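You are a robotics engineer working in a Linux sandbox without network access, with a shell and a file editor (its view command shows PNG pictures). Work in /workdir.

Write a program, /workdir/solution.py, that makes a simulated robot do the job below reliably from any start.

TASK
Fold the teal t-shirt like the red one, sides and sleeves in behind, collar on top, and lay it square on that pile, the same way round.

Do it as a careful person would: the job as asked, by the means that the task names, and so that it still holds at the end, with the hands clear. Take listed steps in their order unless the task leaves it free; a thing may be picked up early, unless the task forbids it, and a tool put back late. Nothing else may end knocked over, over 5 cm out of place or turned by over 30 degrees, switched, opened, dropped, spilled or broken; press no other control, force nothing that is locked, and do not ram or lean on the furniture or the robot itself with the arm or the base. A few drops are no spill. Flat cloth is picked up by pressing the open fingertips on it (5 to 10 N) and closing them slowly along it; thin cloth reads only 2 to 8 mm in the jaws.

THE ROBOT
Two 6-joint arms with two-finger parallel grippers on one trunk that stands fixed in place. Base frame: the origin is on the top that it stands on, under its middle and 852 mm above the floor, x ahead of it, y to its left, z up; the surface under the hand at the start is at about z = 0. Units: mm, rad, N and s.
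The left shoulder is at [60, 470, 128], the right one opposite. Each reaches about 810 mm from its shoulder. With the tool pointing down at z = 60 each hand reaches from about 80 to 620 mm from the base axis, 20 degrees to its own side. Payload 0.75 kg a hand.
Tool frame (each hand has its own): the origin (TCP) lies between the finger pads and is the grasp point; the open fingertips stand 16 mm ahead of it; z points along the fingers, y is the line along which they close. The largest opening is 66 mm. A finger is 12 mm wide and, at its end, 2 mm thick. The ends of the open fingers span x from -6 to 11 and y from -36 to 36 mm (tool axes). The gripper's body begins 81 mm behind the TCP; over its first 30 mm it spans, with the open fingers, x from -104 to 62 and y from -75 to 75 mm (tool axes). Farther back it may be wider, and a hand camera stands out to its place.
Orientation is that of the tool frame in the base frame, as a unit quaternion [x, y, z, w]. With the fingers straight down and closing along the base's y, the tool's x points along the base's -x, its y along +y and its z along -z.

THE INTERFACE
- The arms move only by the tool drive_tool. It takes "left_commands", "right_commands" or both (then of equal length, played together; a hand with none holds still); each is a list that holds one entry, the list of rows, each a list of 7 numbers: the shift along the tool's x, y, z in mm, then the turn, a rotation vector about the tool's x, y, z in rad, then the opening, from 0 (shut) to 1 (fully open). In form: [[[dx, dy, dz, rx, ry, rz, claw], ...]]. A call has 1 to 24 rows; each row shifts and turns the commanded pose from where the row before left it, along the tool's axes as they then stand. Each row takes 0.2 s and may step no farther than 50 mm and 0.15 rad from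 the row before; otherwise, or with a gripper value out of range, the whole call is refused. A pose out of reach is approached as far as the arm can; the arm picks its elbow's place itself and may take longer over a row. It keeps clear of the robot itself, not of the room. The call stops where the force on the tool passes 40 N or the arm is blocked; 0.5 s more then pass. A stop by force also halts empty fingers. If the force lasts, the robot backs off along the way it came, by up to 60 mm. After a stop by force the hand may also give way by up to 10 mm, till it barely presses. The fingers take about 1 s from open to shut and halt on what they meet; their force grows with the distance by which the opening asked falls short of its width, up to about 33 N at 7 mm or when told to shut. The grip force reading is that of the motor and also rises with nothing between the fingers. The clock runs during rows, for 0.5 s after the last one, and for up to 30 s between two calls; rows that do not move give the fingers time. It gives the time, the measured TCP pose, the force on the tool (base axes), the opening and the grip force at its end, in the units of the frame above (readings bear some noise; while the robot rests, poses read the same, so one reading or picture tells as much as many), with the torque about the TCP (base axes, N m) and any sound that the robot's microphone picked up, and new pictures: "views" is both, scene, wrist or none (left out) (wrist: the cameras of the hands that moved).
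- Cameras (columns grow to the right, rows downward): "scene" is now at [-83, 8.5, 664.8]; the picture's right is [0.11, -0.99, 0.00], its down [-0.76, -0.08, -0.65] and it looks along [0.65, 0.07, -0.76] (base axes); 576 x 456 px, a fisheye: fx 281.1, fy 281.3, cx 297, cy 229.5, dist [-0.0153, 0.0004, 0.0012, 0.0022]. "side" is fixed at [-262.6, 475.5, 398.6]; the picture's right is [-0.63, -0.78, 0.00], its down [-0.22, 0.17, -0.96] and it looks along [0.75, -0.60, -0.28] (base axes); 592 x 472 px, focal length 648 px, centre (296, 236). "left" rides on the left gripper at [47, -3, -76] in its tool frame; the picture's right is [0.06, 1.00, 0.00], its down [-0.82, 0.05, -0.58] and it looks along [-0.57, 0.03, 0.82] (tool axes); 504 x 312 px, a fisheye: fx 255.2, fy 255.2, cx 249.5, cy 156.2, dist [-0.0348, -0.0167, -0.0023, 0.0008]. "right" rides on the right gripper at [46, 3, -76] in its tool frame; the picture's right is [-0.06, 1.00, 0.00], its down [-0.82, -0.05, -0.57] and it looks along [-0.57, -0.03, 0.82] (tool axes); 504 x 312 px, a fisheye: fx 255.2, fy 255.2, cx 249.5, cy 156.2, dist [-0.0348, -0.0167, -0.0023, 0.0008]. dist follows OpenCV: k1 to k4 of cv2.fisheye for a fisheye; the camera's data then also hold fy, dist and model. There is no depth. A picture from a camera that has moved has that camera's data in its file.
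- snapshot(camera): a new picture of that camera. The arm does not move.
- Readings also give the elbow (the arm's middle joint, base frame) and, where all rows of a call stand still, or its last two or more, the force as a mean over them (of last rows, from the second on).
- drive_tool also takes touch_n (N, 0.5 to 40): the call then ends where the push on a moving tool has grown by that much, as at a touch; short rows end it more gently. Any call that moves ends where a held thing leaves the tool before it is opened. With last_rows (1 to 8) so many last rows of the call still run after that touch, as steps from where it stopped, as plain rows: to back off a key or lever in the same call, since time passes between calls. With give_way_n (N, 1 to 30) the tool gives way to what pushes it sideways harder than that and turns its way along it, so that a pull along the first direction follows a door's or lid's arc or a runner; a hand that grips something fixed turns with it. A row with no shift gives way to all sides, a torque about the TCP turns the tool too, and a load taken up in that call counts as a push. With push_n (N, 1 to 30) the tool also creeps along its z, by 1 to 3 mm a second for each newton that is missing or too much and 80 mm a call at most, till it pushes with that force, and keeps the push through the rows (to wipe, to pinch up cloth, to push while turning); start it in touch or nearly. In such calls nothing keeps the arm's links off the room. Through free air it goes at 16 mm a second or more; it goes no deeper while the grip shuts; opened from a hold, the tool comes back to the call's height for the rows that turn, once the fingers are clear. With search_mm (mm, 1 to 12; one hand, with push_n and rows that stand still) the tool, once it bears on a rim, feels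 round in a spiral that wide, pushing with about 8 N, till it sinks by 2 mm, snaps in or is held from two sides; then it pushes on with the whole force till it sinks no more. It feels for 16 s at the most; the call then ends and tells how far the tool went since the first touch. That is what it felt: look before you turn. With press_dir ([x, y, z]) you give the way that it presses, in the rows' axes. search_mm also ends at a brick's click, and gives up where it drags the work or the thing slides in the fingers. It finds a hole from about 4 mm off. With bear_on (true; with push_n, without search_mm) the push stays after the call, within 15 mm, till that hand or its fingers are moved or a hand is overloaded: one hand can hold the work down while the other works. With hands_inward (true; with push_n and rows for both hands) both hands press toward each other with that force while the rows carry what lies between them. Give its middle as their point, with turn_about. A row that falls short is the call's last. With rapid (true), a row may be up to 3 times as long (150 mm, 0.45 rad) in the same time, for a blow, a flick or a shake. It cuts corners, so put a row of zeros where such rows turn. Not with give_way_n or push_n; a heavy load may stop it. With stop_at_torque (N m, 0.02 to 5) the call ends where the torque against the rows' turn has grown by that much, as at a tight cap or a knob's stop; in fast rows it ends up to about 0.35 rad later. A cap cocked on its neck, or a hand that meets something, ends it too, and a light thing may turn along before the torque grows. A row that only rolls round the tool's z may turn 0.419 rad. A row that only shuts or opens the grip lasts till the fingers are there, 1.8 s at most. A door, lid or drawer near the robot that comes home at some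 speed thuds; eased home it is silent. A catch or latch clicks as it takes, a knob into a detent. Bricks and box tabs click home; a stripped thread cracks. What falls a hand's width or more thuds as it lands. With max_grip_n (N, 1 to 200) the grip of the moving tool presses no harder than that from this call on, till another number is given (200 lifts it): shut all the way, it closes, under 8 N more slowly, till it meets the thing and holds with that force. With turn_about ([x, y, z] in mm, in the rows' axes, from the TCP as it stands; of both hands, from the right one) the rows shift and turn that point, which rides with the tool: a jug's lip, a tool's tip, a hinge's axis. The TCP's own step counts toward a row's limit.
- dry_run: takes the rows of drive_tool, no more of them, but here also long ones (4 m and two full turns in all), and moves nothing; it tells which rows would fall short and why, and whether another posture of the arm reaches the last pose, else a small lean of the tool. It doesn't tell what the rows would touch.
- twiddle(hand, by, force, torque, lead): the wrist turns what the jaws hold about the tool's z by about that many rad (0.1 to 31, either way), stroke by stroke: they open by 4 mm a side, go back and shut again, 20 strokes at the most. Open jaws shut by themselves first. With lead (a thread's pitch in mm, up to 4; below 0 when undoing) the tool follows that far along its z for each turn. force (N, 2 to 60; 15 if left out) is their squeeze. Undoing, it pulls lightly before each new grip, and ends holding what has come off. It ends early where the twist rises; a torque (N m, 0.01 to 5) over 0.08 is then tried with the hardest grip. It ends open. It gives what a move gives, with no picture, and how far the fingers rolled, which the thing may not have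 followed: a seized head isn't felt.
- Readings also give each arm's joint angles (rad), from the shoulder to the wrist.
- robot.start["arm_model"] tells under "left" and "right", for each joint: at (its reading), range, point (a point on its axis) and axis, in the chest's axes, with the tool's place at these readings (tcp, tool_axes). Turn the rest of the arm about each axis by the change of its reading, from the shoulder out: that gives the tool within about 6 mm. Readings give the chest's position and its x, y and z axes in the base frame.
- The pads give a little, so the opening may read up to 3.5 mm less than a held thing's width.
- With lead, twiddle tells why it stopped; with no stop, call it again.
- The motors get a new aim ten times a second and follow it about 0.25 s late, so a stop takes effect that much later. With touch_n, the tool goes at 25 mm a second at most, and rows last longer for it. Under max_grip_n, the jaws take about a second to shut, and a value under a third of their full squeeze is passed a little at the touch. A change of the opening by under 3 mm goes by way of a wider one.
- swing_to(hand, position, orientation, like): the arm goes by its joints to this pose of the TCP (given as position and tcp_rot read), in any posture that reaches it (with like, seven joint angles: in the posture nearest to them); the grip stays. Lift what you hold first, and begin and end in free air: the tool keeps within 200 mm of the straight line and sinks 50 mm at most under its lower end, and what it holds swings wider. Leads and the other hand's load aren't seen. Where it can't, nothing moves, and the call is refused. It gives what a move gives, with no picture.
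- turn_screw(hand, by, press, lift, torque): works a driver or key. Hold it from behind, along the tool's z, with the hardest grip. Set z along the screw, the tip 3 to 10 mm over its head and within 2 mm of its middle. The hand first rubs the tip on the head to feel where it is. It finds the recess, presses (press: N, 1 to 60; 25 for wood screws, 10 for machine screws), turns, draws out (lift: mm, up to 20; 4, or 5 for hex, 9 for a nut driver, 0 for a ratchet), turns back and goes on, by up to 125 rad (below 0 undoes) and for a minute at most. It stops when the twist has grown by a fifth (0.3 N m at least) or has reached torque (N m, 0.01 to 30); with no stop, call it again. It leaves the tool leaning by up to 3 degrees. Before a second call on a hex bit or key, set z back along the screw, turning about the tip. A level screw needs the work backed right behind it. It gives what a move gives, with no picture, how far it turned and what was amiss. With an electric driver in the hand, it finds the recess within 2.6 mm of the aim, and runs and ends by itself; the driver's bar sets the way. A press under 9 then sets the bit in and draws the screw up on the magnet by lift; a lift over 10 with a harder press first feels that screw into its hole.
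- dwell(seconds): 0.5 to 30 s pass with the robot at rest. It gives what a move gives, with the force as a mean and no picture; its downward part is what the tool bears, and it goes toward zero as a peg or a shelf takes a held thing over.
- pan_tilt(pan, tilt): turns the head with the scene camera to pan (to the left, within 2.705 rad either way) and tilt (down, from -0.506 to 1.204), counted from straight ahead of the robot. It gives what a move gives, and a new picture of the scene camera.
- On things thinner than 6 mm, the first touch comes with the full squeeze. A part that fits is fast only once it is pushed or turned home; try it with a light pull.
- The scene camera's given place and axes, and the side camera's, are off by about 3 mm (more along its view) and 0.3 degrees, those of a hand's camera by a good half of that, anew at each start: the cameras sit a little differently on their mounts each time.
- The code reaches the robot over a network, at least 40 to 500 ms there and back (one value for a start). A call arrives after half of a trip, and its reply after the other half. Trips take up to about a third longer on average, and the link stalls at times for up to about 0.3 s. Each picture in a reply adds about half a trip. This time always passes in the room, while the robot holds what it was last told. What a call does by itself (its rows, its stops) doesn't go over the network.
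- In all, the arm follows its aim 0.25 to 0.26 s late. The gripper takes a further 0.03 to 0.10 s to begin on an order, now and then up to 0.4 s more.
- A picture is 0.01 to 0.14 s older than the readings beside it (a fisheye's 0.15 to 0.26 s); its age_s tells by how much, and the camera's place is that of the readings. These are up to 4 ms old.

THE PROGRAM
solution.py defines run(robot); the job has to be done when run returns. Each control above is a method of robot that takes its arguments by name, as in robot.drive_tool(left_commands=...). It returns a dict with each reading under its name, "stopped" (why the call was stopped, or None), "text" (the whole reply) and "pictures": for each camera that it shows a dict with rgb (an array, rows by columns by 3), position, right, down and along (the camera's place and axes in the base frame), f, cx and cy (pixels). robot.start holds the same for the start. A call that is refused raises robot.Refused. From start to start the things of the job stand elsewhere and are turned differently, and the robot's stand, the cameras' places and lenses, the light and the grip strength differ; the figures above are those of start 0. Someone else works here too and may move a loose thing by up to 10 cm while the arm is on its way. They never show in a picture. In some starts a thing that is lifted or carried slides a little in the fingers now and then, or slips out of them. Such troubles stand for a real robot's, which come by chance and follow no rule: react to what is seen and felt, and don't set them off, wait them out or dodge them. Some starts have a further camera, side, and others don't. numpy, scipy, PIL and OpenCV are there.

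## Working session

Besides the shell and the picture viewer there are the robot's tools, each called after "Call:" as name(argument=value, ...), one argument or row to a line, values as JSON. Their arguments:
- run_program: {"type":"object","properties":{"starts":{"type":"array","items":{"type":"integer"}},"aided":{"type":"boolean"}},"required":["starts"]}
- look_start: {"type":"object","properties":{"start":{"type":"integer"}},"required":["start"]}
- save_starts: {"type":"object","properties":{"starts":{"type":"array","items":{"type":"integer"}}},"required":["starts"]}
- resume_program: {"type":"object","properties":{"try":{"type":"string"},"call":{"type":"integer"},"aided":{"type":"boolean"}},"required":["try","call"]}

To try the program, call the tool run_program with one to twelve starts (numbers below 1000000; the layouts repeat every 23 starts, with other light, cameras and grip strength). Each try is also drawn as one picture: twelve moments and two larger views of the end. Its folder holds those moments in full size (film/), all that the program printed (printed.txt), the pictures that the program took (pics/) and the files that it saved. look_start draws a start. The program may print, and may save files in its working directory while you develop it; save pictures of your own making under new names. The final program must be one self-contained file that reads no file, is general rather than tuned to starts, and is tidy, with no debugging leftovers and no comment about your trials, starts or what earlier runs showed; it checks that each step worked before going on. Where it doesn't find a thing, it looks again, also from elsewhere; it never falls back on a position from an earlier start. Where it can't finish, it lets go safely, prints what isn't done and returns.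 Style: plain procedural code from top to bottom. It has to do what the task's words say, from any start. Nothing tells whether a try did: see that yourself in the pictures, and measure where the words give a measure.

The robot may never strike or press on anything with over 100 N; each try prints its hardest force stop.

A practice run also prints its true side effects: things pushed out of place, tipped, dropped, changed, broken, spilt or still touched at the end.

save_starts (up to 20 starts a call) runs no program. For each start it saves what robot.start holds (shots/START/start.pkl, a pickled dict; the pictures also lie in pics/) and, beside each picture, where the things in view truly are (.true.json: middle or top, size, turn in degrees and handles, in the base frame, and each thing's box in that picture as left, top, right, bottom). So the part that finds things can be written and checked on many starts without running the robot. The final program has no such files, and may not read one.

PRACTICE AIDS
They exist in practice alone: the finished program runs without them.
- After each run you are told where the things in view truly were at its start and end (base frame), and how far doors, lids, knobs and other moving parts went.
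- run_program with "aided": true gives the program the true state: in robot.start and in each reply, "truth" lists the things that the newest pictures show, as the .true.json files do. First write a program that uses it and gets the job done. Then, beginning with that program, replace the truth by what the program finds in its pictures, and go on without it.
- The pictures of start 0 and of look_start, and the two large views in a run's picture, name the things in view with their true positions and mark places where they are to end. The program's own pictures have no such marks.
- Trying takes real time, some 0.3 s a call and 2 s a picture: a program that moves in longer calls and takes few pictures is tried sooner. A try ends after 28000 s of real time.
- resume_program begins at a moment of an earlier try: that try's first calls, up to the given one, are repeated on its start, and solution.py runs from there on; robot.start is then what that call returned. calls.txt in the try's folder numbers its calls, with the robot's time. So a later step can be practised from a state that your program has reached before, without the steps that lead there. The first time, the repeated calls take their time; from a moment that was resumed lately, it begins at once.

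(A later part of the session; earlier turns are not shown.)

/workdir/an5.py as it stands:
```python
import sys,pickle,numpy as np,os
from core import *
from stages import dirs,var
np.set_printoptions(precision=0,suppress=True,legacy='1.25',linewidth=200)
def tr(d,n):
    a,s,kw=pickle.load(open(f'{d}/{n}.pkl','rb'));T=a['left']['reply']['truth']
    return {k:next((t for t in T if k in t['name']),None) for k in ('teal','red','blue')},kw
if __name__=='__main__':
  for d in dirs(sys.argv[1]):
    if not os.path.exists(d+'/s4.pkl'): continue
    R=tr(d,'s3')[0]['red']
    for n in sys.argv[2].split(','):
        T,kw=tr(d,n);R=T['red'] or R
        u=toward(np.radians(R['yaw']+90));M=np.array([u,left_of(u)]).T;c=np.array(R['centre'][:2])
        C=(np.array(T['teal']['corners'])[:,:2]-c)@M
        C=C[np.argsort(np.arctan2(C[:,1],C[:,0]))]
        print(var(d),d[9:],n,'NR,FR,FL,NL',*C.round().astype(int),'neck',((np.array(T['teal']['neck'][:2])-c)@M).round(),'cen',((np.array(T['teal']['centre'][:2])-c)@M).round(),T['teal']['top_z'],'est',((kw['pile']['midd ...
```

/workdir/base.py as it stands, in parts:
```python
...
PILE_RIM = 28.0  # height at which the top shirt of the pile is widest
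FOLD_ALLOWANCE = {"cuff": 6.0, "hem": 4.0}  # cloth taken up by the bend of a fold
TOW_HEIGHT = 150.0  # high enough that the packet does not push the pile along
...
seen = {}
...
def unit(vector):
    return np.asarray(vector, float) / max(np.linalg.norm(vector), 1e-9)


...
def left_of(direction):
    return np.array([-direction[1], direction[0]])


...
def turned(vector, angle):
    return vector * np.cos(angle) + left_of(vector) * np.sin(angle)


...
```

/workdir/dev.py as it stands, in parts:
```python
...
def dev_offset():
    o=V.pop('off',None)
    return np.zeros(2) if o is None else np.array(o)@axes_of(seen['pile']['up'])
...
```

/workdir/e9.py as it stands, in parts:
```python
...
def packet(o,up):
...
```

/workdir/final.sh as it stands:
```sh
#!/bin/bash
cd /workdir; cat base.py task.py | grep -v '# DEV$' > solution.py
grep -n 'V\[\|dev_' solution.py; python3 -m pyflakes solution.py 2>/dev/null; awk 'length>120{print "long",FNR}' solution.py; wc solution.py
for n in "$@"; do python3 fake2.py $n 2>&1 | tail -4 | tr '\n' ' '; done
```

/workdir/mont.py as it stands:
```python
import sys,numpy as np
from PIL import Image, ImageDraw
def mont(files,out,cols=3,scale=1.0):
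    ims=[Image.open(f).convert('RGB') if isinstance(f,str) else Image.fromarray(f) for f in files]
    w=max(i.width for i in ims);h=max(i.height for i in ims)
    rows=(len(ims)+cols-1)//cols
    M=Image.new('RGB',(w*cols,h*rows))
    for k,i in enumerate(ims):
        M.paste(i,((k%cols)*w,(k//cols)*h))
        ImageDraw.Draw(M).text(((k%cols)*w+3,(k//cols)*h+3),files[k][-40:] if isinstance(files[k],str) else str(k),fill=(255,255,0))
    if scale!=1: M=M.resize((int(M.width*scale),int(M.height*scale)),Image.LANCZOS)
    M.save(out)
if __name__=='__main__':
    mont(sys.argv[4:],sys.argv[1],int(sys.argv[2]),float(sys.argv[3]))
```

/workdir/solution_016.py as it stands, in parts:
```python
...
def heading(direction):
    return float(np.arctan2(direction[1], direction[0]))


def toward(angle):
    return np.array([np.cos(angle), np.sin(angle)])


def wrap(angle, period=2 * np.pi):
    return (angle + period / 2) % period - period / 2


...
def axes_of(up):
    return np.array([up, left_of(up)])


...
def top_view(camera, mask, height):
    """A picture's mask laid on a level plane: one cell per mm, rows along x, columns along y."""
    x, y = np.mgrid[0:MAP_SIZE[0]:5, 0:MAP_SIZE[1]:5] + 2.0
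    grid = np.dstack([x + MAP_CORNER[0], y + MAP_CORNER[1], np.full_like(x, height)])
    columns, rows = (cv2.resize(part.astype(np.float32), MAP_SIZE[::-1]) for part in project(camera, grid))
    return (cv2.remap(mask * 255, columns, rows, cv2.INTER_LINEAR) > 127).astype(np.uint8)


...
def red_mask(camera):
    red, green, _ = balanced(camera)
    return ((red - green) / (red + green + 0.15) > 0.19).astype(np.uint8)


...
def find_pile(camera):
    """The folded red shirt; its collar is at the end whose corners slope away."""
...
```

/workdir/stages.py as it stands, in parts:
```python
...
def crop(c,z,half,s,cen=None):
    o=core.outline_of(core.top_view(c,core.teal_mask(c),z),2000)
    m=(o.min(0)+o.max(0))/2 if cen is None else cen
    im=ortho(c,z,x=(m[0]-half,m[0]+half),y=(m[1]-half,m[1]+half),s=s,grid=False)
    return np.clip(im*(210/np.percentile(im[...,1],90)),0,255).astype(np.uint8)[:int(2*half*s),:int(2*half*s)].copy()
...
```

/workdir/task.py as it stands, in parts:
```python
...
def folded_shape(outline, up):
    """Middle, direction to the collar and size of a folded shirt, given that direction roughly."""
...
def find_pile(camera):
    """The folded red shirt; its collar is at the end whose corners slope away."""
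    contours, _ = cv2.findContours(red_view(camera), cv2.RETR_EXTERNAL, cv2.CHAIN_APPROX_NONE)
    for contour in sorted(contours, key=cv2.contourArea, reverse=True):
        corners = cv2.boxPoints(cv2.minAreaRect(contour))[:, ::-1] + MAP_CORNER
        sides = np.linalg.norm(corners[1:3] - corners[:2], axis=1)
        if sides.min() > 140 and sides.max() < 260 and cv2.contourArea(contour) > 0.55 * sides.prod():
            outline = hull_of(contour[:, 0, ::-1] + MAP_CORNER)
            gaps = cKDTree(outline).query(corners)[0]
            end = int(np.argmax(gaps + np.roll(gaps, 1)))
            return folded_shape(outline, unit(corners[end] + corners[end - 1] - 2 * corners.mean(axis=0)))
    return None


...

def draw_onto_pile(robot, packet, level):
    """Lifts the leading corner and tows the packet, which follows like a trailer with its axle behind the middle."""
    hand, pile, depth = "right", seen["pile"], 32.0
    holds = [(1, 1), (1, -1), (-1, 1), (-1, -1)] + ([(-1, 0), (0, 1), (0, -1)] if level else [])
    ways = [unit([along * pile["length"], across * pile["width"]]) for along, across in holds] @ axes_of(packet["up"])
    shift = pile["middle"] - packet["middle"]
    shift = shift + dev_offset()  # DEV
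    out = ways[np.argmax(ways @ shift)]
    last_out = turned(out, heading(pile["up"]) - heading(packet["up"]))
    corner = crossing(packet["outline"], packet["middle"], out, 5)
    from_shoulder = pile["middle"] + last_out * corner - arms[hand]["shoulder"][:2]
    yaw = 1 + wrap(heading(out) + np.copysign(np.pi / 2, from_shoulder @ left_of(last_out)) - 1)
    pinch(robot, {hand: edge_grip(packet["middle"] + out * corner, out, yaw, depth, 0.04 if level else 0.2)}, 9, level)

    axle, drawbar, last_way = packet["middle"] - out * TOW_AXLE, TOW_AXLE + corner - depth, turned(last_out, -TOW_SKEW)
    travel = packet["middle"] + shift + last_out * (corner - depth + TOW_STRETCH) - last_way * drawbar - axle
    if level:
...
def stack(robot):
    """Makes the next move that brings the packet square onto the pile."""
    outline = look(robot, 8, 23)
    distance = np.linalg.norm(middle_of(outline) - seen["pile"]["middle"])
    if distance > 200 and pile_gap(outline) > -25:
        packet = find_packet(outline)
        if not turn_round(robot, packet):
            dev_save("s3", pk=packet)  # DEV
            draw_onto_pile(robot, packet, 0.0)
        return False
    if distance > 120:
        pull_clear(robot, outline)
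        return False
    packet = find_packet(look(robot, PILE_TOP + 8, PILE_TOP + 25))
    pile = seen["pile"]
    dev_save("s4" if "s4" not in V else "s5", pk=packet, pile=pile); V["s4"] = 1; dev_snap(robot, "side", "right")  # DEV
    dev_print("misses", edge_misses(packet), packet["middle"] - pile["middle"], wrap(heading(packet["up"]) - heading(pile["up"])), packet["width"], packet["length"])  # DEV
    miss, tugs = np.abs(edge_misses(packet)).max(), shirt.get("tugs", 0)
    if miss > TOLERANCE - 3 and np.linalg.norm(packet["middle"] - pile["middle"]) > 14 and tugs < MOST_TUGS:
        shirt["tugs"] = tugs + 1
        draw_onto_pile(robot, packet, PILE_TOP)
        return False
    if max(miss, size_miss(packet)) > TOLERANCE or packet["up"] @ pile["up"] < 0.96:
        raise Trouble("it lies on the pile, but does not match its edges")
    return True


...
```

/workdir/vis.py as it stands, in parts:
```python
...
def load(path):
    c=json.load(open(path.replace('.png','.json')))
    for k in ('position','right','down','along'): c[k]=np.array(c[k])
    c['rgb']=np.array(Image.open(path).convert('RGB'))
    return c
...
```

View /workdir/m1.png

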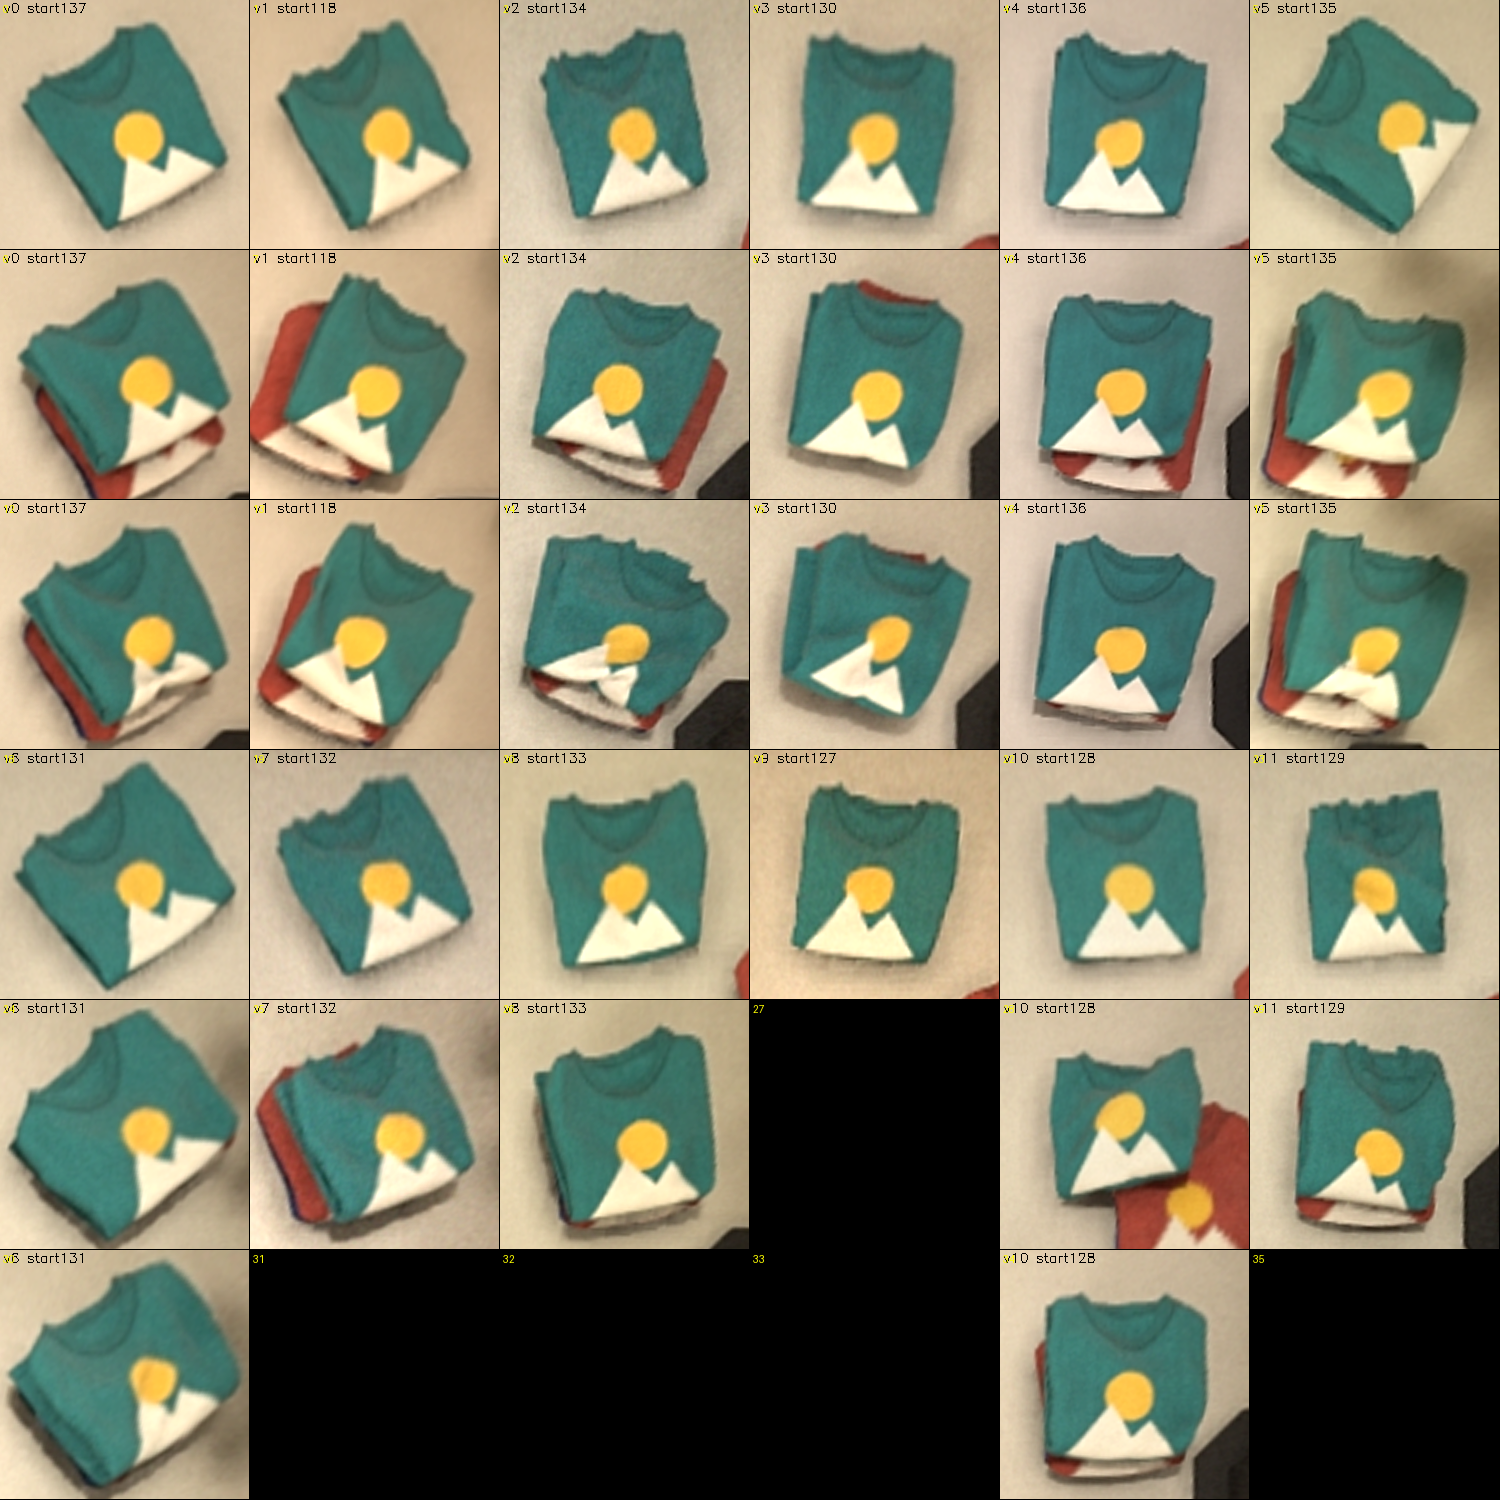

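```bash
cd /workdir && cat an9.py an11.py | head -70; python3 an9.py 024; python3 an11.py 024 ; python3 an11.py 017
```

```text
import sys,pickle,numpy as np,os
import lib
from lib import *
from stages import dirs,var
from an5 import tr
np.set_printoptions(precision=0,suppress=True,legacy='1.25',linewidth=200)
def frame(T,rough):
    C=np.array(T['teal']['corners'])[:,:2];c=C.mean(0);L=(C-c)@axes_of(toward(rough)).T
    C=C[np.argsort(np.arctan2(L[:,1],L[:,0]))]
    NR,FR,FL,NL=C
    return C,heading(FR-NR+FL-NL),heading(-left_of(NL-NR+FL-FR)),heading(FL-NR)
for r in sys.argv[1:]:
  for d in dirs(r):
    if not os.path.exists(d+'/s4.pkl'): continue
    T3,k3=tr(d,'s3');T4,k4=tr(d,'s4');R=T3['red'];h=np.radians(R['yaw']+90)
    pk=k3['pk'];pile=k4['pile']
    C3,a3,b3,d3=frame(T3,heading(pk['up']));C4,a4,b4,d4=frame(T4,h)
    D=lambda x:int(round(np.degrees(wrap(x))))
    bend=heading(pk['middle']-pile['middle'])-heading(pile['up'])-np.arctan2(173,184)
    M=axes_of(toward(h)).T
    print(r,var(d),d[9:].ljust(8),'pile',D(h),'bend',D(bend),'h0',D(heading(pk['up'])-h),'| s3 err',D(a3-heading(pk['up'])),D(b3-heading(pk['up'])),D(d3-heading(pk['up'])),'| end',D(a4-h),D(b4-h),D(d4-h),'cen',(np.array(T4['teal']['centre'][:2])-R['centre'][:2])@M,'| size s3',np.ptp(pk['outline']@axes_of(pk['up']).T,axis=0) if 'outline' in pk else '', round(pk['width']),'s4',np.ptp(k4['pk']['outline']@axes_of(k4['pk']['up']).T,axis=0) if 'outline' in k4.get('pk',{}) else '','pile',np.ptp(pile['outline']@axes_of(pile['up']).T,axis=0) if 'outline' in pile else '')
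import sys,glob,numpy as np
for r in sys.argv[1:]:
  for d in sorted(glob.glob(f'runs/{r}_*')):
    out=[]
    for l in open(d+'/log.txt'):
        if l.startswith('TRUTH'):
            t=eval(l[6:]);c=np.array(t['own_corners']);out.append(str(round(np.linalg.norm(c[0,:2]-c[1,:2]))))
        if l.startswith('SAVED'): out.append(l.split()[1])
        if l.startswith('strip'): out.append(str([a+b for a,b in eval(l[l.index('['):])]))
    print(d[5:].ljust(13),' '.join(out))
024 0 start137 pile 30 bend 2 h0 0 | s3 err 1 1 45 | end -1 -2 43 cen [25. -5.] | size s3 [187. 183.] 176 s4 [174. 184.] pile [186. 181.]
024 1 start118 pile -23 bend 35 h0 52 | s3 err 1 1 44 | end -3 -5 39 cen [  7. -39.] | size s3 [184. 168.] 165 s4 [173. 170.] pile [188. 174.]
024 2 start134 pile -22 bend 22 h0 37 | s3 err -2 1 44 | end 2 5 45 cen [ 0. 39.] | size s3 [179. 171.] 166 s4 [178. 185.] pile [183. 172.]
024 3 start130 pile -16 bend 7 h0 10 | s3 err -1 0 43 | end 1 2 44 cen [-36.   5.] | size s3 [185. 174.] 170 s4 [185. 176.] pile [182. 172.]
024 4 start136 pile -9 bend 0 h0 3 | s3 err -1 1 43 | end -2 1 44 cen [19. 24.] | size s3 [191. 175.] 171 s4 [176. 182.] pile [185. 175.]
024 5 start135 pile -11 bend 41 h0 67 | s3 err 0 0 44 | end -2 -2 43 cen [ 30. -13.] | size s3 [190. 188.] 184 s4 [160. 186.] pile [183. 176.]
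024 6 start131 pile 36 bend 3 h0 1 | s3 err 1 0 48 | end 3 5 50 cen [-8. 34.] | size s3 [184. 200.] 195 s4 [187. 216.] pile [184. 183.]
024 7 start132 pile 19 bend 8 h0 9 | s3 err -1 0 43 | end 5 4 48 cen [-25. -21.] | size s3 [182. 177.] 173 s4 [181. 170.] pile [184. 179.]
024 8 start133 pile 10 bend -1 h0 -3 | s3 err -2 1 42 | end -1 0 44 cen [-3.  4.] | size s3 [186. 187.] 180 s4 [191. 190.] pile [185. 176.]
024 10 start128 pile 4 bend 0 h0 2 | s3 err 0 0 44 | end -5 -1 38 cen [75. 68.] | size s3 [179. 179.] 175 s4 [153. 173.] pile [184. 173.]
024 11 start129 pile -3 bend 0 h0 6 | s3 err 0 3 42 | end -3 -2 39 cen [4. 4.] | size s3 [179. 160.] 157 s4 [177. 171.] pile [183. 172.]
024_start118  301 301 173 176 49 s1 [157, 163, 159, 153, 150] 54 s2 54 56 51 s3 63 63 s4 68 68 s5
024_start127  302 302 302 178 180 58 59 s1 [166, 167, 166, 163, 163] 61 s2 61 62 62 s3 60 66 66 66 66 66 66 66 66 66 66 66 66
024_start128  301 301 171 172 48 s1 [159, 165, 162, 162, 157] 56 s2 56 58 59 s3 60 60 s4 66 66 s5 65 65 s5
024_start129  301 301 166 163 48 47 s1 [157, 161, 158, 155, 152] 46 s2 46 49 41 s3 50 50 s4
024_start130  302 302 174 171 49 51 s1 [162, 168, 164, 163, 160] 57 s2 57 58 56 s3 62 62 s4 62 62 s5 62 62 62 62 62 62 62 62 62 62 62 62 62 62 62 62 62 62 62 62 62 62
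024_start131  301 301 299 201 203 82 s1 [177, 178, 175, 174, 170] 99 s2 99 104 105 s3 102 102 s4 110 110 s5
024_start132  301 301 174 177 55 s1 [167, 168, 163, 164, 162] 59 s2 59 61 60 s3 58 58 s4
024_start133  301 301 180 180 47 s1 [162, 165, 163, 162, 161] 57 s2 57 58 55 s3 56 57 s3 64 64 s4
024_start134  302 302 169 171 54 s1 [160, 164, 160, 162, 159] 57 s2 57 59 50 s3 63 63 s4 74 74 s5 81 81 s5 85 85 s5
024_start135  302 302 301 176 183 57 s1 [165, 168, 166, 164, 160] 67 s2 67 69 71 s3 79 79 s4 82 82 s5
024_start136  301 301 301 163 170 41 45 s1 [160, 163, 160, 158, 158] 58 s2 58 59 58 s3 57 57 s4 60 60 s5
024_start137  301 301 185 185 62 s1 [168, 167, 162, 161, 160] 68 s2 68 68 68 s3 65 65 s4 66 66 s5
017_start115  301 301 175 179 54 s1 [162, 167, 164, 163, 162] 58 s1 [164, 171, 166, 153, 69] 59 s1 [162, 171, 168, 154, 67] 59 s1 [162, 171, 168, 152, 63] 59 s1 [163, 173, 169, 152, 60] 58 s1 [162, 172, 169, 153, 57] 59 s1 [160, 173, 169, 152, 55] 59 s1 [160, 172, 168, 153, 57] 59 s1 [162, 172, 167, 151, 52] 59 s1 [159, 172, 169, 152, 53] 59 s1 [160, 173, 169, 150, 54] 67 s2 67 79 75 78 71 76 68 68 68 68 68 68 68 68 68 68
017_start116  302 302 178 182 87 s1 [174, 174, 164, 161, 154] 85 s2 85 87 87 s3 81 81 s4 87 87 s5
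017_start117  302 302 300 291 198 203 79 s1 [176, 178, 173, 173, 170] 92 s2 92 95 92 s3 92 92 s4
017_start118  301 301 177 178 58 s1 [166, 164, 160, 154, 154] 63 s2 63 64 150
017_start119  301 301 301 192 197 78 s1 [177, 176, 173, 167, 167] 96 s2 96 98 98 s3 96
017_start120  302 302 176 178 57 s1 [165, 171, 169, 167, 164] 63 s1 [168, 174, 174, 168, 123] 69 s2 69 58 63 63 63 63 63 63 63 63 63 63 63 63 63 63
017_start121  301 301 183 183 64 s1 [164, 169, 164, 165, 163] 73 s2 73 76 77 s3 71 71 s4 78 78 s5
017_start122  301 301 299 191 197 76 s1 [174, 174, 168, 165, 161] 82 s2 82 83 85 s3 89 89 s4
017_start123  301 301 292 177 183 56 59 s1 [169, 170, 166, 169, 166] 65 s2 65 71 72 s3 70 70 s4
017_start124  301 301 169 175 52 s1 [160, 161, 157, 154, 155] 57 s2 57 59 58 s3 52 52 s4 54 54 s5 59 59 s5 74 74 s5 78 78 s5 76 76 s5
017_start125  301 301 301 189 191 69 70 s1 [171, 171, 163, 159, 157] 72 s2 72 75 80 s3 80 71 s3 87 87 s4
017_start126  301 301 166 170 43 46 s1 [163, 166, 162, 161, 160] 46 s1 [161, 167, 165, 162, 160] 48 s2 48 48 47 s3 47 47 s4
```

```bash
cd /workdir && python3 - <<'E'
import cv2,numpy as np,glob,sys,json
from vis import *
from stages import crop
from mont import mont
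ims=[]
R=['024_start131','017_start117','017_start119','017_start122','024_start130']
for k in (0,1):
  for r in R:
    d=f'runs/{r}/'
    L=open(d+'log.txt').read().split('\n');I=[j for j,l in enumerate(L) if 'swing_over/release' in l]
    n=sum(1 for l in L[:I[k]] if '/park' in l or l.startswith('unmoved'))
    F=sorted(glob.glob(d+'pics/*scene.png'))
    if k==0:
        print(r);print('\n'.join(l[:150] for l in L[I[0]-7:I[0]+1]))
    c=load(F[n+1]);ims.append(crop(c,6,215,.7))
mont(ims,'m1.png',5)
E
```

```text
024_start131
unmoved 0.0 [1.21 0.96]
62 pinch/press_down | r [ 428 -191   25] e[3 3 8] F[3 3 6] w34.4 | l [187 -76  25] e[3 2 0] F[-6 28 -3] w33.6 
64 pinch/press_down | r [ 428 -191   -2] e[-1  1  3] F[ 6  4 15] w34.6 | l [187 -76  -2] e[3 1 2] F[ 2 -5 13] w33.0 
65 pinch/press_down | r [ 428 -191   -6] e[0 1 7] F[ 6  4 21] w35.1 | l [187 -76  -6] e[3 1 6] F[  4 -16  19] w32.1 
67 fold_side/pinch | r [ 430 -176   -5] e[ 0 -3  6] F[-12 -13  13] w3.4 | l [190 -61  -6] e[ 2 -6  6] F[  5 -26  17] w2.9 
69 fold_side/pinch | r [ 430 -176   14] e[-3 -2 -7] F[-3 -3 -8] w2.9 | l [190 -61  14] e[  1   2 -12] F[-1  8 -7] w2.7 
74 fold_side/swing_over | r [463  34  15] e[ 0 -2  4] F[ -9 -11   2] w3.1 | l [199   0  11] e[ 0 -1 -1] F[  5 -20  -1] w2.7 
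76 swing_over/release | r [476  72  75] e[-1 -1 -3] F[ 0  0 -8] w23.5 | l [197  40  71] e[ 0  2 -7] F[-1  3 -9] w24.1 
017_start117
53 pinch/press_down | r [ 471 -109   -2] e[-2  0  2] F[ 5  4 10] w34.2 | l [204 -58  -2] e[1 1 9] F[  3 -14  20] w32.5 
54 pinch/press_down | r [ 471 -109   -6] e[-2  0  7] F[ 8  7 17] w34.7 
56 fold_side/pinch | r [470 -94  -5] e[ 0 -2  6] F[-15 -16  10] w3.1 | l [203 -43   1] e[ 1 -3  6] F[  5 -23  16] w2.8 
57 fold_side/pinch | r [470 -94  14] e[-4  0 -6] F[-5 -4 -6] w2.8 | l [203 -43  14] e[ 2  4 -4] F[-3 10 -4] w2.8 
INJECTED SLIP right [6]
62 fold_side/swing_over | r [446 128  15] e[  16 -180   99] F[ 7  8 -3] w0.0 | l [196  21  11] e[  8 -50  16] F[  4 -21  -2] w2.8 injected
64 fold_side/swing_over | r [470 -94  13] e[ 2  5 20] F[18 18  0] w0.0 | l [203 -43  13] e[-1 -2 18] F[-5 20  0] w2.8 
67 swing_over/release | r [ 472 -119   73] e[-2  1 11] F[-1  0 -9] w23.8 | l [205 -68  73] e[ 1  2 10] F[ 3 -8 -4] w23.5 
017_start119
51 pinch/press_down | r [ 379 -179   83] e[-2 -3  2] F[-11 -10  -1] w34.5 | l [131 -78  83] e[2 1 2] F[-2 26 -4] w34.2 
unmoved 0.7071067811864964 [0. 0.]
52 pinch/press_down | r [ 379 -179   25] e[1 2 7] F[2 2 6] w34.5 | l [131 -78  25] e[ 1 -1  0] F[-4 28 -2] w34.2 
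54 pinch/press_down | r [ 379 -179   -2] e[-1  0  4] F[ 3  2 16] w34.5 | l [131 -78  -2] e[ 1 -1  4] F[  1 -14  16] w33.6 
56 fold_side/pinch | r [ 381 -164   -4] e[ 0 -2  6] F[-12 -11  15] w2.3 | l [132 -63  -4] e[ 1 -7  7] F[  2 -24  16] w2.3 
57 fold_side/pinch | r [ 381 -164   14] e[-2 -1 -7] F[-3 -2 -6] w2.3 | l [132 -63  14] e[ 1  2 -9] F[-2  6 -7] w2.3 
62 fold_side/swing_over | r [401  51  15] e[1 1 5] F[ -9 -12   2] w2.3 | l [138  -1  11] e[ 3 -1 -4] F[  4 -19  -2] w2.3 
64 swing_over/release | r [413  91  75] e[ 2 -1 -4] F[ 1  2 -8] w24.1 | l [134  40  71] e[  1   2 -10] F[ 1  0 -8] w24.4 
017_start122
unmoved 2.0 [0. 0.]
56 pinch/press_down | r [ 408 -172   25] e[2 3 7] F[4 3 5] w34.8 | l [157 -85  25] e[3 0 0] F[-5 26 -2] w34.3 
58 pinch/press_down | r [ 408 -172   -2] e[-1  0  2] F[ 6  4 10] w34.8 | l [157 -85  -2] e[ 3 -1  7] F[  3 -16  19] w33.1 
59 pinch/press_down | r [ 408 -172   -6] e[-1  0  6] F[ 2  1 16] w35.0 
61 fold_side/pinch | r [ 409 -157   -6] e[ 0 -3  6] F[-12 -12  13] w2.6 | l [158 -70  -2] e[ 3 -6  7] F[  3 -24  16] w3.4 
62 fold_side/pinch | r [ 409 -157   14] e[-2 -2 -7] F[-1 -3 -8] w2.6 | l [158 -70  14] e[ 2  0 -4] F[-1  9 -5] w3.4 
67 fold_side/swing_over | r [418  56  15] e[3 1 6] F[3 2 5] w2.6 | l [160  -9  11] e[ 3 -1  0] F[  4 -18   0] w3.6 
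70 swing_over/release | r [428  95  75] e[ 0 -1 -1] F[ 1  2 -8] w23.8 | l [154  31  71] e[ 2  1 -8] F[ 1 -2 -8] w23.8 
024_start130
40 pinch/press_down | r [ 492 -113   83] e[-1 -2  2] F[-21 -15  -5] w33.7 | l [226 -78  83] e[ 3  2 -1] F[-8 27 -5] w34.4 
unmoved 5.0 [0. 0.]
42 pinch/press_down | r [ 492 -113   25] e[2 0 8] F[5 4 6] w33.7 | l [226 -78  25] e[ 3  2 -1] F[-8 31 -3] w34.4 
43 pinch/press_down | r [ 492 -113   -2] e[-1  0  4] F[ 9  5 15] w33.7 | l [226 -78  -2] e[3 1 5] F[ 1 -3 17] w33.7 
46 fold_side/pinch | r [490 -98  -4] e[ 0 -4  6] F[-1 -3 13] w2.2 | l [223 -63  -3] e[ 3 -5  6] F[  8 -26  17] w4.1 
47 fold_side/pinch | r [490 -98  14] e[-2 -2 -5] F[-9 -7 -6] w2.2 | l [223 -63  14] e[ 1  2 -5] F[-5 14 -5] w2.2 
52 fold_side/swing_over | r [456 125  15] e[ 1 -3  2] F[-14 -18   2] w2.2 | l [212  16  11] e[ 3 -1 -2] F[  6 -17   2] w2.2 
55 swing_over/release | r [458 165  75] e[ 0 -1  5] F[-2 -2 -8] w24.1 | l [198  54  71] e[ 2  3 -8] F[-1  2 -8] w23.7 
```

View /workdir/m1.png

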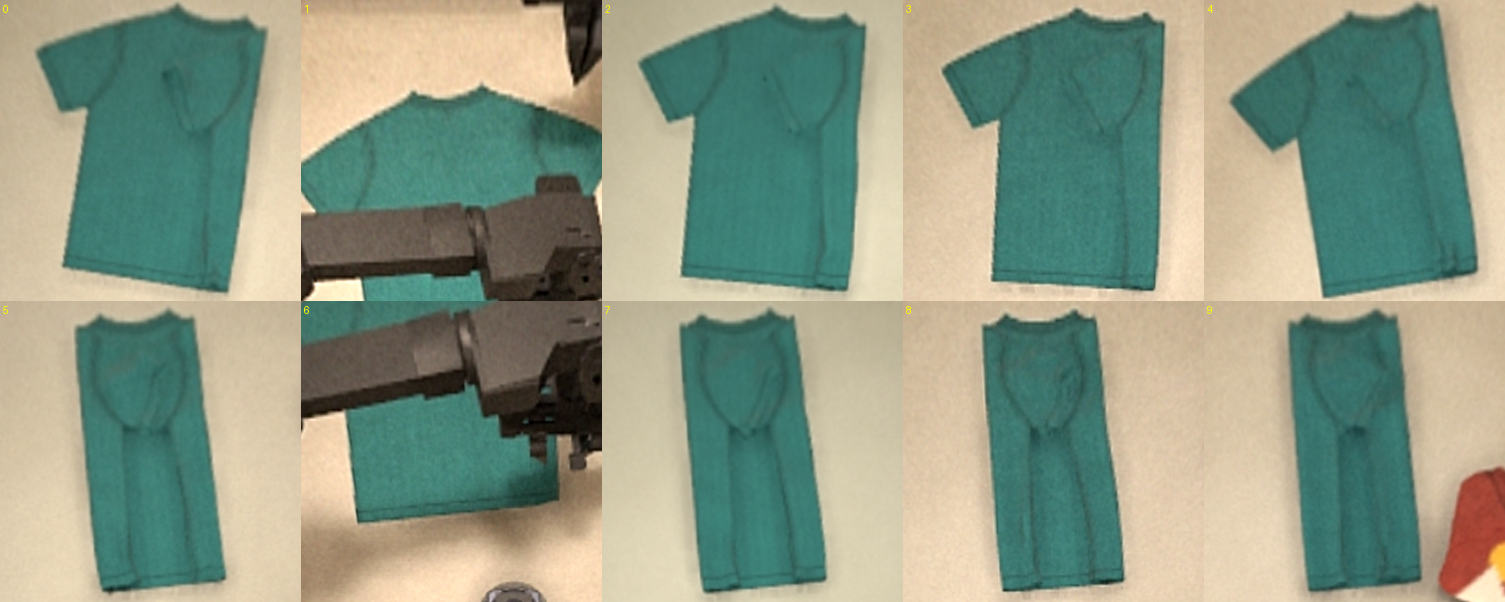

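```bash
cd /workdir && cat > an12.py <<'E'
import glob,json,numpy as np,cv2
from vis import load
import solution_016 as S
D=[d for r in ('016','017','024') for d in sorted(glob.glob(f'runs/{r}_*'))]
C=[]
for d in D:
    n=int(d.split('start')[1]);T=json.load(open(f'shots/{n%23}/pics/000_scene.true.json'));T=T if isinstance(T,list) else T['things']
    R=[t for t in T if 'red' in t['name']][0]
    F=sorted(glob.glob(d+'/pics/*_scene.png'));cam=load(F[2])
    for k in ('position','right','down','along'): cam[k]=np.array(cam[k])
    C.append((n,R,cam))
for lo,hi in ((28,28),(24,32),(21,35),(18,38)):
    S.red_view=lambda c:cv2.morphologyEx(S.top_view(c,S.red_mask(c),lo)&S.top_view(c,S.red_mask(c),hi),cv2.MORPH_OPEN,np.ones((5,5)))
    A=[]
    for n,R,cam in C:
        p=S.find_pile(cam);u=S.toward(np.radians(R['yaw']+90));v=(p['middle']-cam['position'][:2])@S.axes_of(u).T/(cam['position'][2]-28)
        A.append([n%23,p['width'],p['length'],*((p['middle']-R['centre'][:2])@S.axes_of(u).T),np.degrees(S.wrap(S.heading(p['up'])-S.heading(u))),*v,cam['position'][2]])
    A=np.array(A);print(lo,hi,'mean',A[:,1:6].mean(0).round(1),'sd',A[:,1:6].std(0).round(1),'range w',A[:,1].min().round(),A[:,1].max().round())
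    if lo==28: np.set_printoptions(suppress=True,linewidth=150);print(A[np.argsort(A[:,7])].round(2))
E
python3 an12.py
```

```text
28 28 mean [172.9 183.4   3.3  -0.4   1.7] sd [3.4 1.4 3.6 3.9 0.6] range w 168.0 182.0
[[  4.   181.94 185.45   3.34  -8.9    2.51   0.21  -0.95 651.4 ]
 [  4.   179.14 182.14   0.07   4.45   2.91   0.21  -0.93 651.3 ]
 [ 16.   179.98 183.42  -2.11  -5.26   2.43   0.27  -0.91 651.3 ]
 [  6.   176.67 183.77   3.06  -2.85   1.3    0.15  -0.76 651.4 ]
 [  5.   174.84 184.04   7.62  -1.55   2.44   0.24  -0.73 651.2 ]
 [ 17.   175.18 183.99   4.15   0.22   2.42   0.52  -0.72 651.3 ]
 [ 17.   174.55 183.31   9.13   4.03   3.01   0.53  -0.72 651.2 ]
 [  7.   175.69 183.03   3.16  -2.09   2.42   0.49  -0.69 651.3 ]
 [  7.   176.84 183.01   3.36  -1.35   2.39   0.49  -0.69 651.3 ]
 [ 22.   177.6  185.28   1.38  -8.48   1.56   0.25  -0.69 651.3 ]
 [ 22.   175.32 183.3   -2.02  -1.27   1.09   0.25  -0.68 651.3 ]
 [  2.   176.23 186.     9.26  -7.84   1.96   0.51  -0.66 651.2 ]
 [  2.   174.73 182.8   12.48  -1.81   1.59   0.52  -0.65 651.5 ]
 [ 18.   172.38 183.43   3.28   0.54   1.44   0.48  -0.54 651.4 ]
 [ 18.   171.78 182.62   0.5    4.83   1.52   0.47  -0.53 651.3 ]
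 [ 20.   172.1  184.24   8.2   -1.3    2.6    0.71  -0.52 651.3 ]
 [ 20.   171.63 181.21   1.68   1.42   2.04   0.7   -0.52 651.3 ]
 [  1.   172.72 184.35   2.32  -2.46   1.37   0.37  -0.43 651.4 ]
 [ 13.   169.08 181.64   2.53   2.23   1.53   0.4   -0.43 651.3 ]
 [  0.   172.34 183.76  -1.34  -2.76   1.68   0.49  -0.42 651.3 ]
 [  0.   171.71 182.82   7.18  -2.64   1.73   0.5   -0.42 651.3 ]
 [  8.   170.34 183.48  -1.07   1.27   1.88   0.36  -0.4  651.2 ]
 [  9.   170.87 181.54   6.33  -2.76   0.82   0.55  -0.4  651.3 ]
 [  8.   171.31 184.61   2.96   5.97   1.68   0.36  -0.39 651.3 ]
 [  9.   168.87 179.74   1.98   5.56   0.95   0.54  -0.38 651.2 ]
 [ 14.   171.85 183.96   5.02  -2.89   0.79   0.39  -0.36 651.4 ]
 [ 14.   168.42 181.85   3.78   1.35   0.64   0.39  -0.36 650.4 ]
 [ 11.   170.77 184.85   6.24  -3.7    1.79   0.46  -0.34 651.3 ]
 [ 12.   171.01 183.89  -1.9   -2.32   1.46   0.46  -0.32 651.2 ]
 [ 21.   171.08 183.54   2.79   2.79   1.3    0.4   -0.32 651.2 ]
 [ 15.   168.57 182.38   2.22   4.4    1.83   0.56  -0.24 651.4 ]
 [ 15.   169.16 180.81  -2.42   4.89   1.23   0.55  -0.24 651.3 ]
 [ 19.   168.36 182.58  -2.29   6.42   1.08   0.61  -0.23 651.3 ]
 [ 10.   170.7  184.55   3.38   0.3    0.85   0.51  -0.22 651.3 ]
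 [  3.   170.11 186.1    6.52  -1.87   0.89   0.75  -0.19 651.4 ]
 [  3.   169.9  185.76   6.73  -1.76   0.96   0.75  -0.19 651.4 ]]
24 32 mean [168.7 179.7   2.9   0.1   1.8] sd [1.9 1.8 3.6 3.9 0.7] range w 166.0 174.0
21 35 mean [165.7 176.7   2.7   0.5   2.1] sd [1.3 2.3 3.5 3.9 0.9] range w 163.0 169.0
18 38 mean [162.5 173.2   3.    0.9   2.5] sd [1.7 2.8 3.7 3.9 1.1] range w 160.0 166.0
```

```bash
cd /workdir && python3 - <<'E'
import cv2,numpy as np,glob,sys,json
from vis import *
from stages import crop
from mont import mont
ims=[]
for r in ['024_start127','024_start133']:
    d=f'runs/{r}/'
    L=open(d+'log.txt').read().split('\n');i=[k for k,l in enumerate(L) if 'INJECTED' in l][0]
    n=sum(1 for l in L[:i] if '/park' in l or l.startswith('unmoved'))
    F=sorted(glob.glob(d+'pics/*scene.png'))
    print('\n'.join(l[:150] for l in L[i:i+14] if 'TRUTH' not in l))
    for f in F[n+1:n+5]: ims.append(crop(load(f),14,170,1))
mont(ims,'m1.png',4)
E
```

```text
INJECTED SLIP right [12]
260 stack/draw_onto_pile | r [ 128 -272  116] e[127  88  66] F[ 1 -1 -8] w0.0 injected
Trouble the cloth has slipped out of the fingers
264 look/park | l [320 410 230] e[ 0  2 -1] F[ 4  0 -1] w39.9 | r [ 320 -410  230] e[-1  0 -1] F[ -5  -1 -10] w40.0 
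267 pull_clear/press_down | r [ 291 -147   93] e[ 4 -5  5] F[ -8 -12  -2] w30.4 
unmoved 0.0 [-0.03 -0.21]
269 pull_clear/press_down | r [ 291 -147   35] e[ 8  1 11] F[2 3 6] w30.4 
271 pull_clear/press_down | r [ 291 -147    8] e[ 7 -2  6] F[-1  2  6] w30.4 
272 pull_clear/press_down | r [ 291 -147    4] e[ 8 -1  7] F[2 5 9] w30.5 
276 stack/pull_clear | r [395 -69  60] e[ 5 -5 -8] F[-3 -2 -8] w30.4 
279 look/park | l [320 410 230] e[0 2 0] F[3 0 0] w39.9 | r [ 320 -410  230] e[3 2 5] F[12  3  6] w39.3 
Trouble the front of the shirt does not show on top
INJECTED SLIP right [10]
184 stack/draw_onto_pile | r [ 238 -317  116] e[102 153  65] F[ 2  1 -8] w0.0 injected
Trouble the cloth has slipped out of the fingers
188 look/park | l [320 410 230] e[-4 -1 -1] F[ 6 -2  1] w40.4 | r [ 320 -410  230] e[ 4 -1  5] F[12  2  4] w39.6 
191 pull_clear/press_down | r [ 385 -108   93] e[-7 -3  3] F[-13 -15  -3] w30.0 
unmoved 0.0 [0.77 0.16]
192 pull_clear/press_down | r [ 385 -108   35] e[-4  1  8] F[2 2 5] w30.0 
194 pull_clear/press_down | r [ 385 -108    8] e[-6 -1  1] F[3 5 8] w30.0 
195 pull_clear/press_down | r [ 385 -108    4] e[-5 -1  5] F[-3 -1 12] w30.0 
199 stack/pull_clear | r [462  -4  60] e[ -7  -5 -16] F[ 5  5 -6] w30.0 
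202 look/park | l [320 410 230] e[-5  0 -1] F[4 0 1] w40.4 | r [ 320 -410  230] e[-3  3  1] F[11  3  5] w40.0 
turn [419.03 -59.61] 0.08572442240278155 [426.77 -43.16]
```

View /workdir/m1.png

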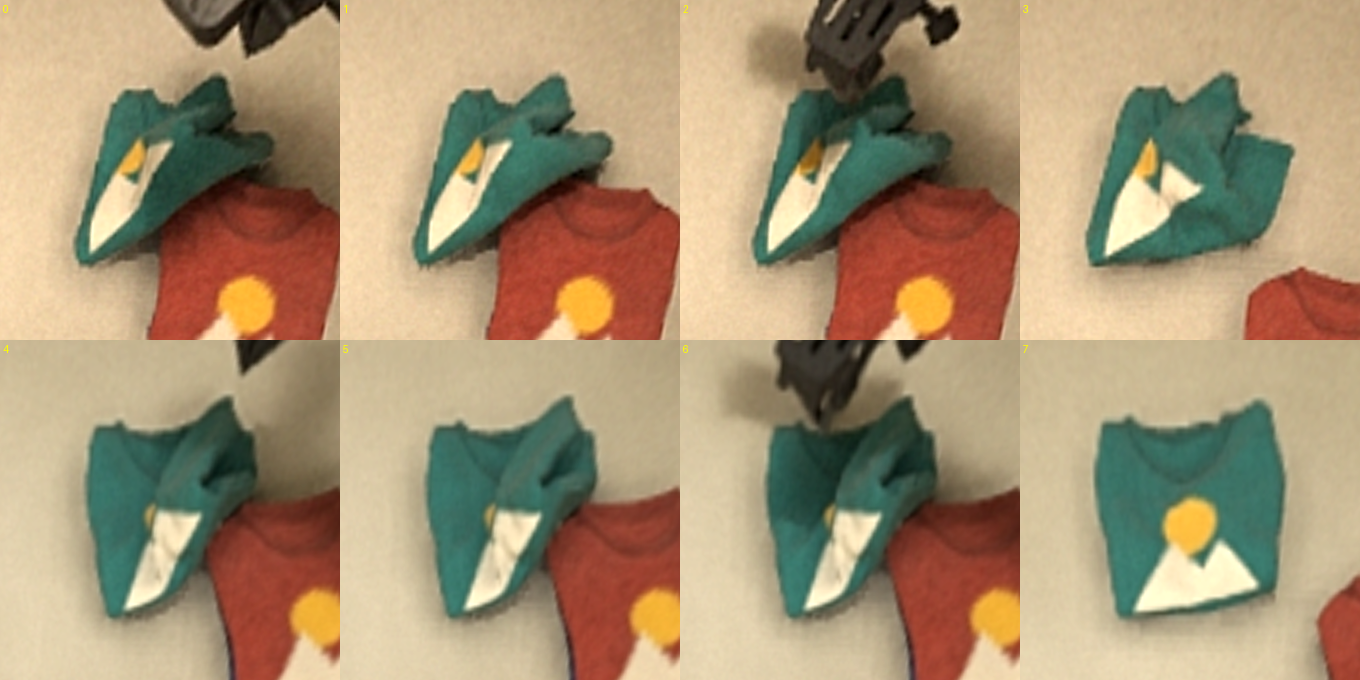

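```bash
cd /workdir && python3 - <<'E'
s=open('task.py').read()
def rep(a,b):
    global s
    assert s.count(a)==1,(a,s.count(a))
    s=s.replace(a,b)
rep('''            return folded_shape(outline, unit(corners[end] + corners[end - 1] - 2 * corners.mean(axis=0)))
''','''            pile = folded_shape(outline, unit(corners[end] + corners[end - 1] - 2 * corners.mean(axis=0)))
            sight = camera["position"] - np.r_[pile["middle"], PILE_RIM]
            slant = np.arctan2(sight[:2] @ left_of(pile["up"]), sight[2])
            pile["width"] += 2 * RIM_SHADE - 2 * RIM_RADIUS * (1 / np.cos(slant) - 1)
            return pile
''')
i=s.index('    holds = [(1, 1)');j=s.index('    last_out = turned(out')
print(s[i:j])
s=s[:i]+'''    shift, out = pile["middle"] - packet["middle"], leading_corner(packet)
    shift = shift + dev_offset()  # DEV
'''+s[j:]
rep('''def draw_onto_pile(robot''','''def leading_corner(packet):
    """Direction to the end of the fold that faces the pile; only there do all layers hang together."""
    pile = seen["pile"]
    ways = [unit([-pile["length"], side * pile["width"]]) for side in (1, -1)] @ axes_of(packet["up"])
    return ways[np.argmax(ways @ (pile["middle"] - packet["middle"]))]


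def draw_onto_pile(robot''')
rep('''np.linalg.norm(packet["middle"] - pile["middle"]) > 14 and tugs''','''leading_corner(packet) @ (pile["middle"] - packet["middle"]) > 12 and tugs''')
open('task.py','w').write(s)
s=open('base.py').read()
rep("FOLD_ALLOWANCE =","RIM_RADIUS = 17.0  # its rounded sides make it look wider from a slant\nRIM_SHADE = 2.5  # strip along each side that is too dark to show red\nFOLD_ALLOWANCE =")
open('base.py','w').write(s)
E
./final.sh 0 4 16 19; echo; diff solution_016.py solution.py
```

```text
    holds = [(1, 1), (1, -1), (-1, 1), (-1, -1)] + ([(-1, 0), (0, 1), (0, -1)] if level else [])
    ways = [unit([along * pile["length"], across * pile["width"]]) for along, across in holds] @ axes_of(packet["up"])
    shift = pile["middle"] - packet["middle"]
    shift = shift + dev_offset()  # DEV
    out = ways[np.argmax(ways @ shift)]

  931  5431 44418 solution.py
Done: the teal shirt lies folded on the pile. time 217 Done: the teal shirt lies folded on the pile. time 212 Done: the teal shirt lies folded on the pile. time 213 Done: the teal shirt lies folded on the pile. time 215 
38c38,40
< FOLD_ALLOWANCE = 6.0  # cloth taken up by the bend of a fold
---
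> RIM_RADIUS = 17.0  # its rounded sides make it look wider from a slant
> RIM_SHADE = 2.5  # strip along each side that is too dark to show red
> FOLD_ALLOWANCE = {"cuff": 6.0, "hem": 4.0}  # cloth taken up by the bend of a fold
43a46
> MOST_TUGS = 3  # to set the packet right on the pile
450c453,457
<             return folded_shape(outline, unit(corners[end] + corners[end - 1] - 2 * corners.mean(axis=0)))
---
>             pile = folded_shape(outline, unit(corners[end] + corners[end - 1] - 2 * corners.mean(axis=0)))
>             sight = camera["position"] - np.r_[pile["middle"], PILE_RIM]
>             slant = np.arctan2(sight[:2] @ left_of(pile["up"]), sight[2])
>             pile["width"] += 2 * RIM_SHADE - 2 * RIM_RADIUS * (1 / np.cos(slant) - 1)
>             return pile
597c604,605
<         free = [hand for hand in free if fingertips(hand)[2] - goal < 3.5 or reply[hand + "_contact_force"][2] < 9]
---
>         free = [hand for hand in free
>                 if reply[hand + "_contact_force"][2] < (9 if fingertips(hand)[2] - goal > 3.5 else 19)]
620c628
<         if done < 0.6 * max(map(len, paths.values())):
---
>         if done < 0.5 * max(map(len, paths.values())):
628c636
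< def slide(robot, places, shift, turn, thickness):
---
> def slide(robot, places, shift, turn, thickness, twist=0.0):
636c644
<             yaw = turn * (part - 0.5) - SIDE[hand] * np.pi / 2
---
>             yaw = twist + turn * (part - 0.5) - SIDE[hand] * np.pi / 2
658,659c666,667
<                      distance_from(which, landing) - 740,
<                      120 - corner[0], 115 - lie["hem"][0], farthest - most_x, least_gap - gap, (skew - most_skew) * 200])
---
>                      distance_from(which, landing) - 740, 120 - corner[0], 115 - lie["hem"][0],
>                      farthest - most_x, least_gap - gap, (skew - most_skew) * 200])
726c734
<         radius = max(abs(shirt["edges"][part][1]) - depth - seen["pile"]["width"] / 2 - FOLD_ALLOWANCE, 5)
---
>         radius = max(abs(shirt["edges"][part][1]) - depth - seen["pile"]["width"] / 2 - FOLD_ALLOWANCE[part], 5)
738a747,748
>     if min(crossing(seen["outline"], spot(shirt, 0, side * 50), up) for side in (1, -1)) < shirt["length"] - 45:
>         raise Mishap("the shoulders do not lie flat")
801,803c811,817
<         turn, goal = turn / 2, np.array([330.0, max(packet["middle"][1], goal[1], 20)])
<     slide(robot, {hand: packet["middle"] + 68 * toward((SIDE[hand] * np.pi - turn * 1.05) / 2) for hand in HANDS},
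<           goal - packet["middle"], turn * 1.05, 12)
---
>         turn, goal = np.copysign(np.pi / 2, turn), np.array([330.0, max(packet["middle"][1], goal[1], 20)])
>     line = (np.pi - turn * 1.05) / 2
>     slant = wrap(line - heading(left_of(packet["up"])), np.pi)
>     twist = np.clip(slant, -0.6, 0.6) - slant  # keeps the fingers off the collar
>     between = -15 * packet["up"]
>     slide(robot, {hand: packet["middle"] + between + SIDE[hand] * 68 * toward(line + twist) for hand in HANDS},
>           goal + turned(between, turn) - packet["middle"] - between, turn * 1.05, 12, twist)
806a821,837
> def pull_clear(robot, outline):
>     """Draws a packet that leans on the pile back onto the table, by the side that faces away."""
>     hand, middle = "right", middle_of(outline)
>     away = unit(middle - seen["pile"]["middle"])
>     place = middle + away * (crossing(outline, middle, away) - 45)
>     press_down(robot, {hand: in_reach(hand, pose(place, 0, 1.0, 30))}, 8)
>     move(robot, {hand: [in_reach(hand, changed(hand, away * 130, fingertips(hand)[2] - 4, press=3)),
>                         in_reach(hand, changed(hand, away * 130, 60))]}, step=16)
> 
> 
> def leading_corner(packet):
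>     """Direction to the end of the fold that faces the pile; only there do all layers hang together."""
>     pile = seen["pile"]
>     ways = [unit([-pile["length"], side * pile["width"]]) for side in (1, -1)] @ axes_of(packet["up"])
>     return ways[np.argmax(ways @ (pile["middle"] - packet["middle"]))]
> 
> 
810,813c841
<     diagonals = np.array([unit(np.array([along * pile["length"], across * pile["width"]]) @ axes_of(packet["up"]))
<                           for along in (1, -1) for across in (1, -1)])
<     shift = pile["middle"] - packet["middle"]
<     out = diagonals[np.argmax(diagonals @ shift)]
---
>     shift, out = pile["middle"] - packet["middle"], leading_corner(packet)
840c868,869
<     if pile_gap(outline) > -25:
---
>     distance = np.linalg.norm(middle_of(outline) - seen["pile"]["middle"])
>     if distance > 200 and pile_gap(outline) > -25:
844a874,876
>     if distance > 120:
>         pull_clear(robot, outline)
>         return False
847c879,881
<     if np.abs(edge_misses(packet)).max() > 20 and np.linalg.norm(packet["middle"] - pile["middle"]) > 14:
---
>     miss, tugs = np.abs(edge_misses(packet)).max(), shirt.get("tugs", 0)
>     if miss > TOLERANCE - 3 and leading_corner(packet) @ (pile["middle"] - packet["middle"]) > 12 and tugs < MOST_TUGS:
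>         shirt["tugs"] = tugs + 1
850c884
<     if max(np.abs(edge_misses(packet)).max(), size_miss(packet)) > TOLERANCE or packet["up"] @ pile["up"] < 0.96:
---
>     if max(miss, size_miss(packet)) > TOLERANCE or packet["up"] @ pile["up"] < 0.96:
```

```bash
cd /workdir && cp solution.py solution_025.py
```

```text
(no output)
```

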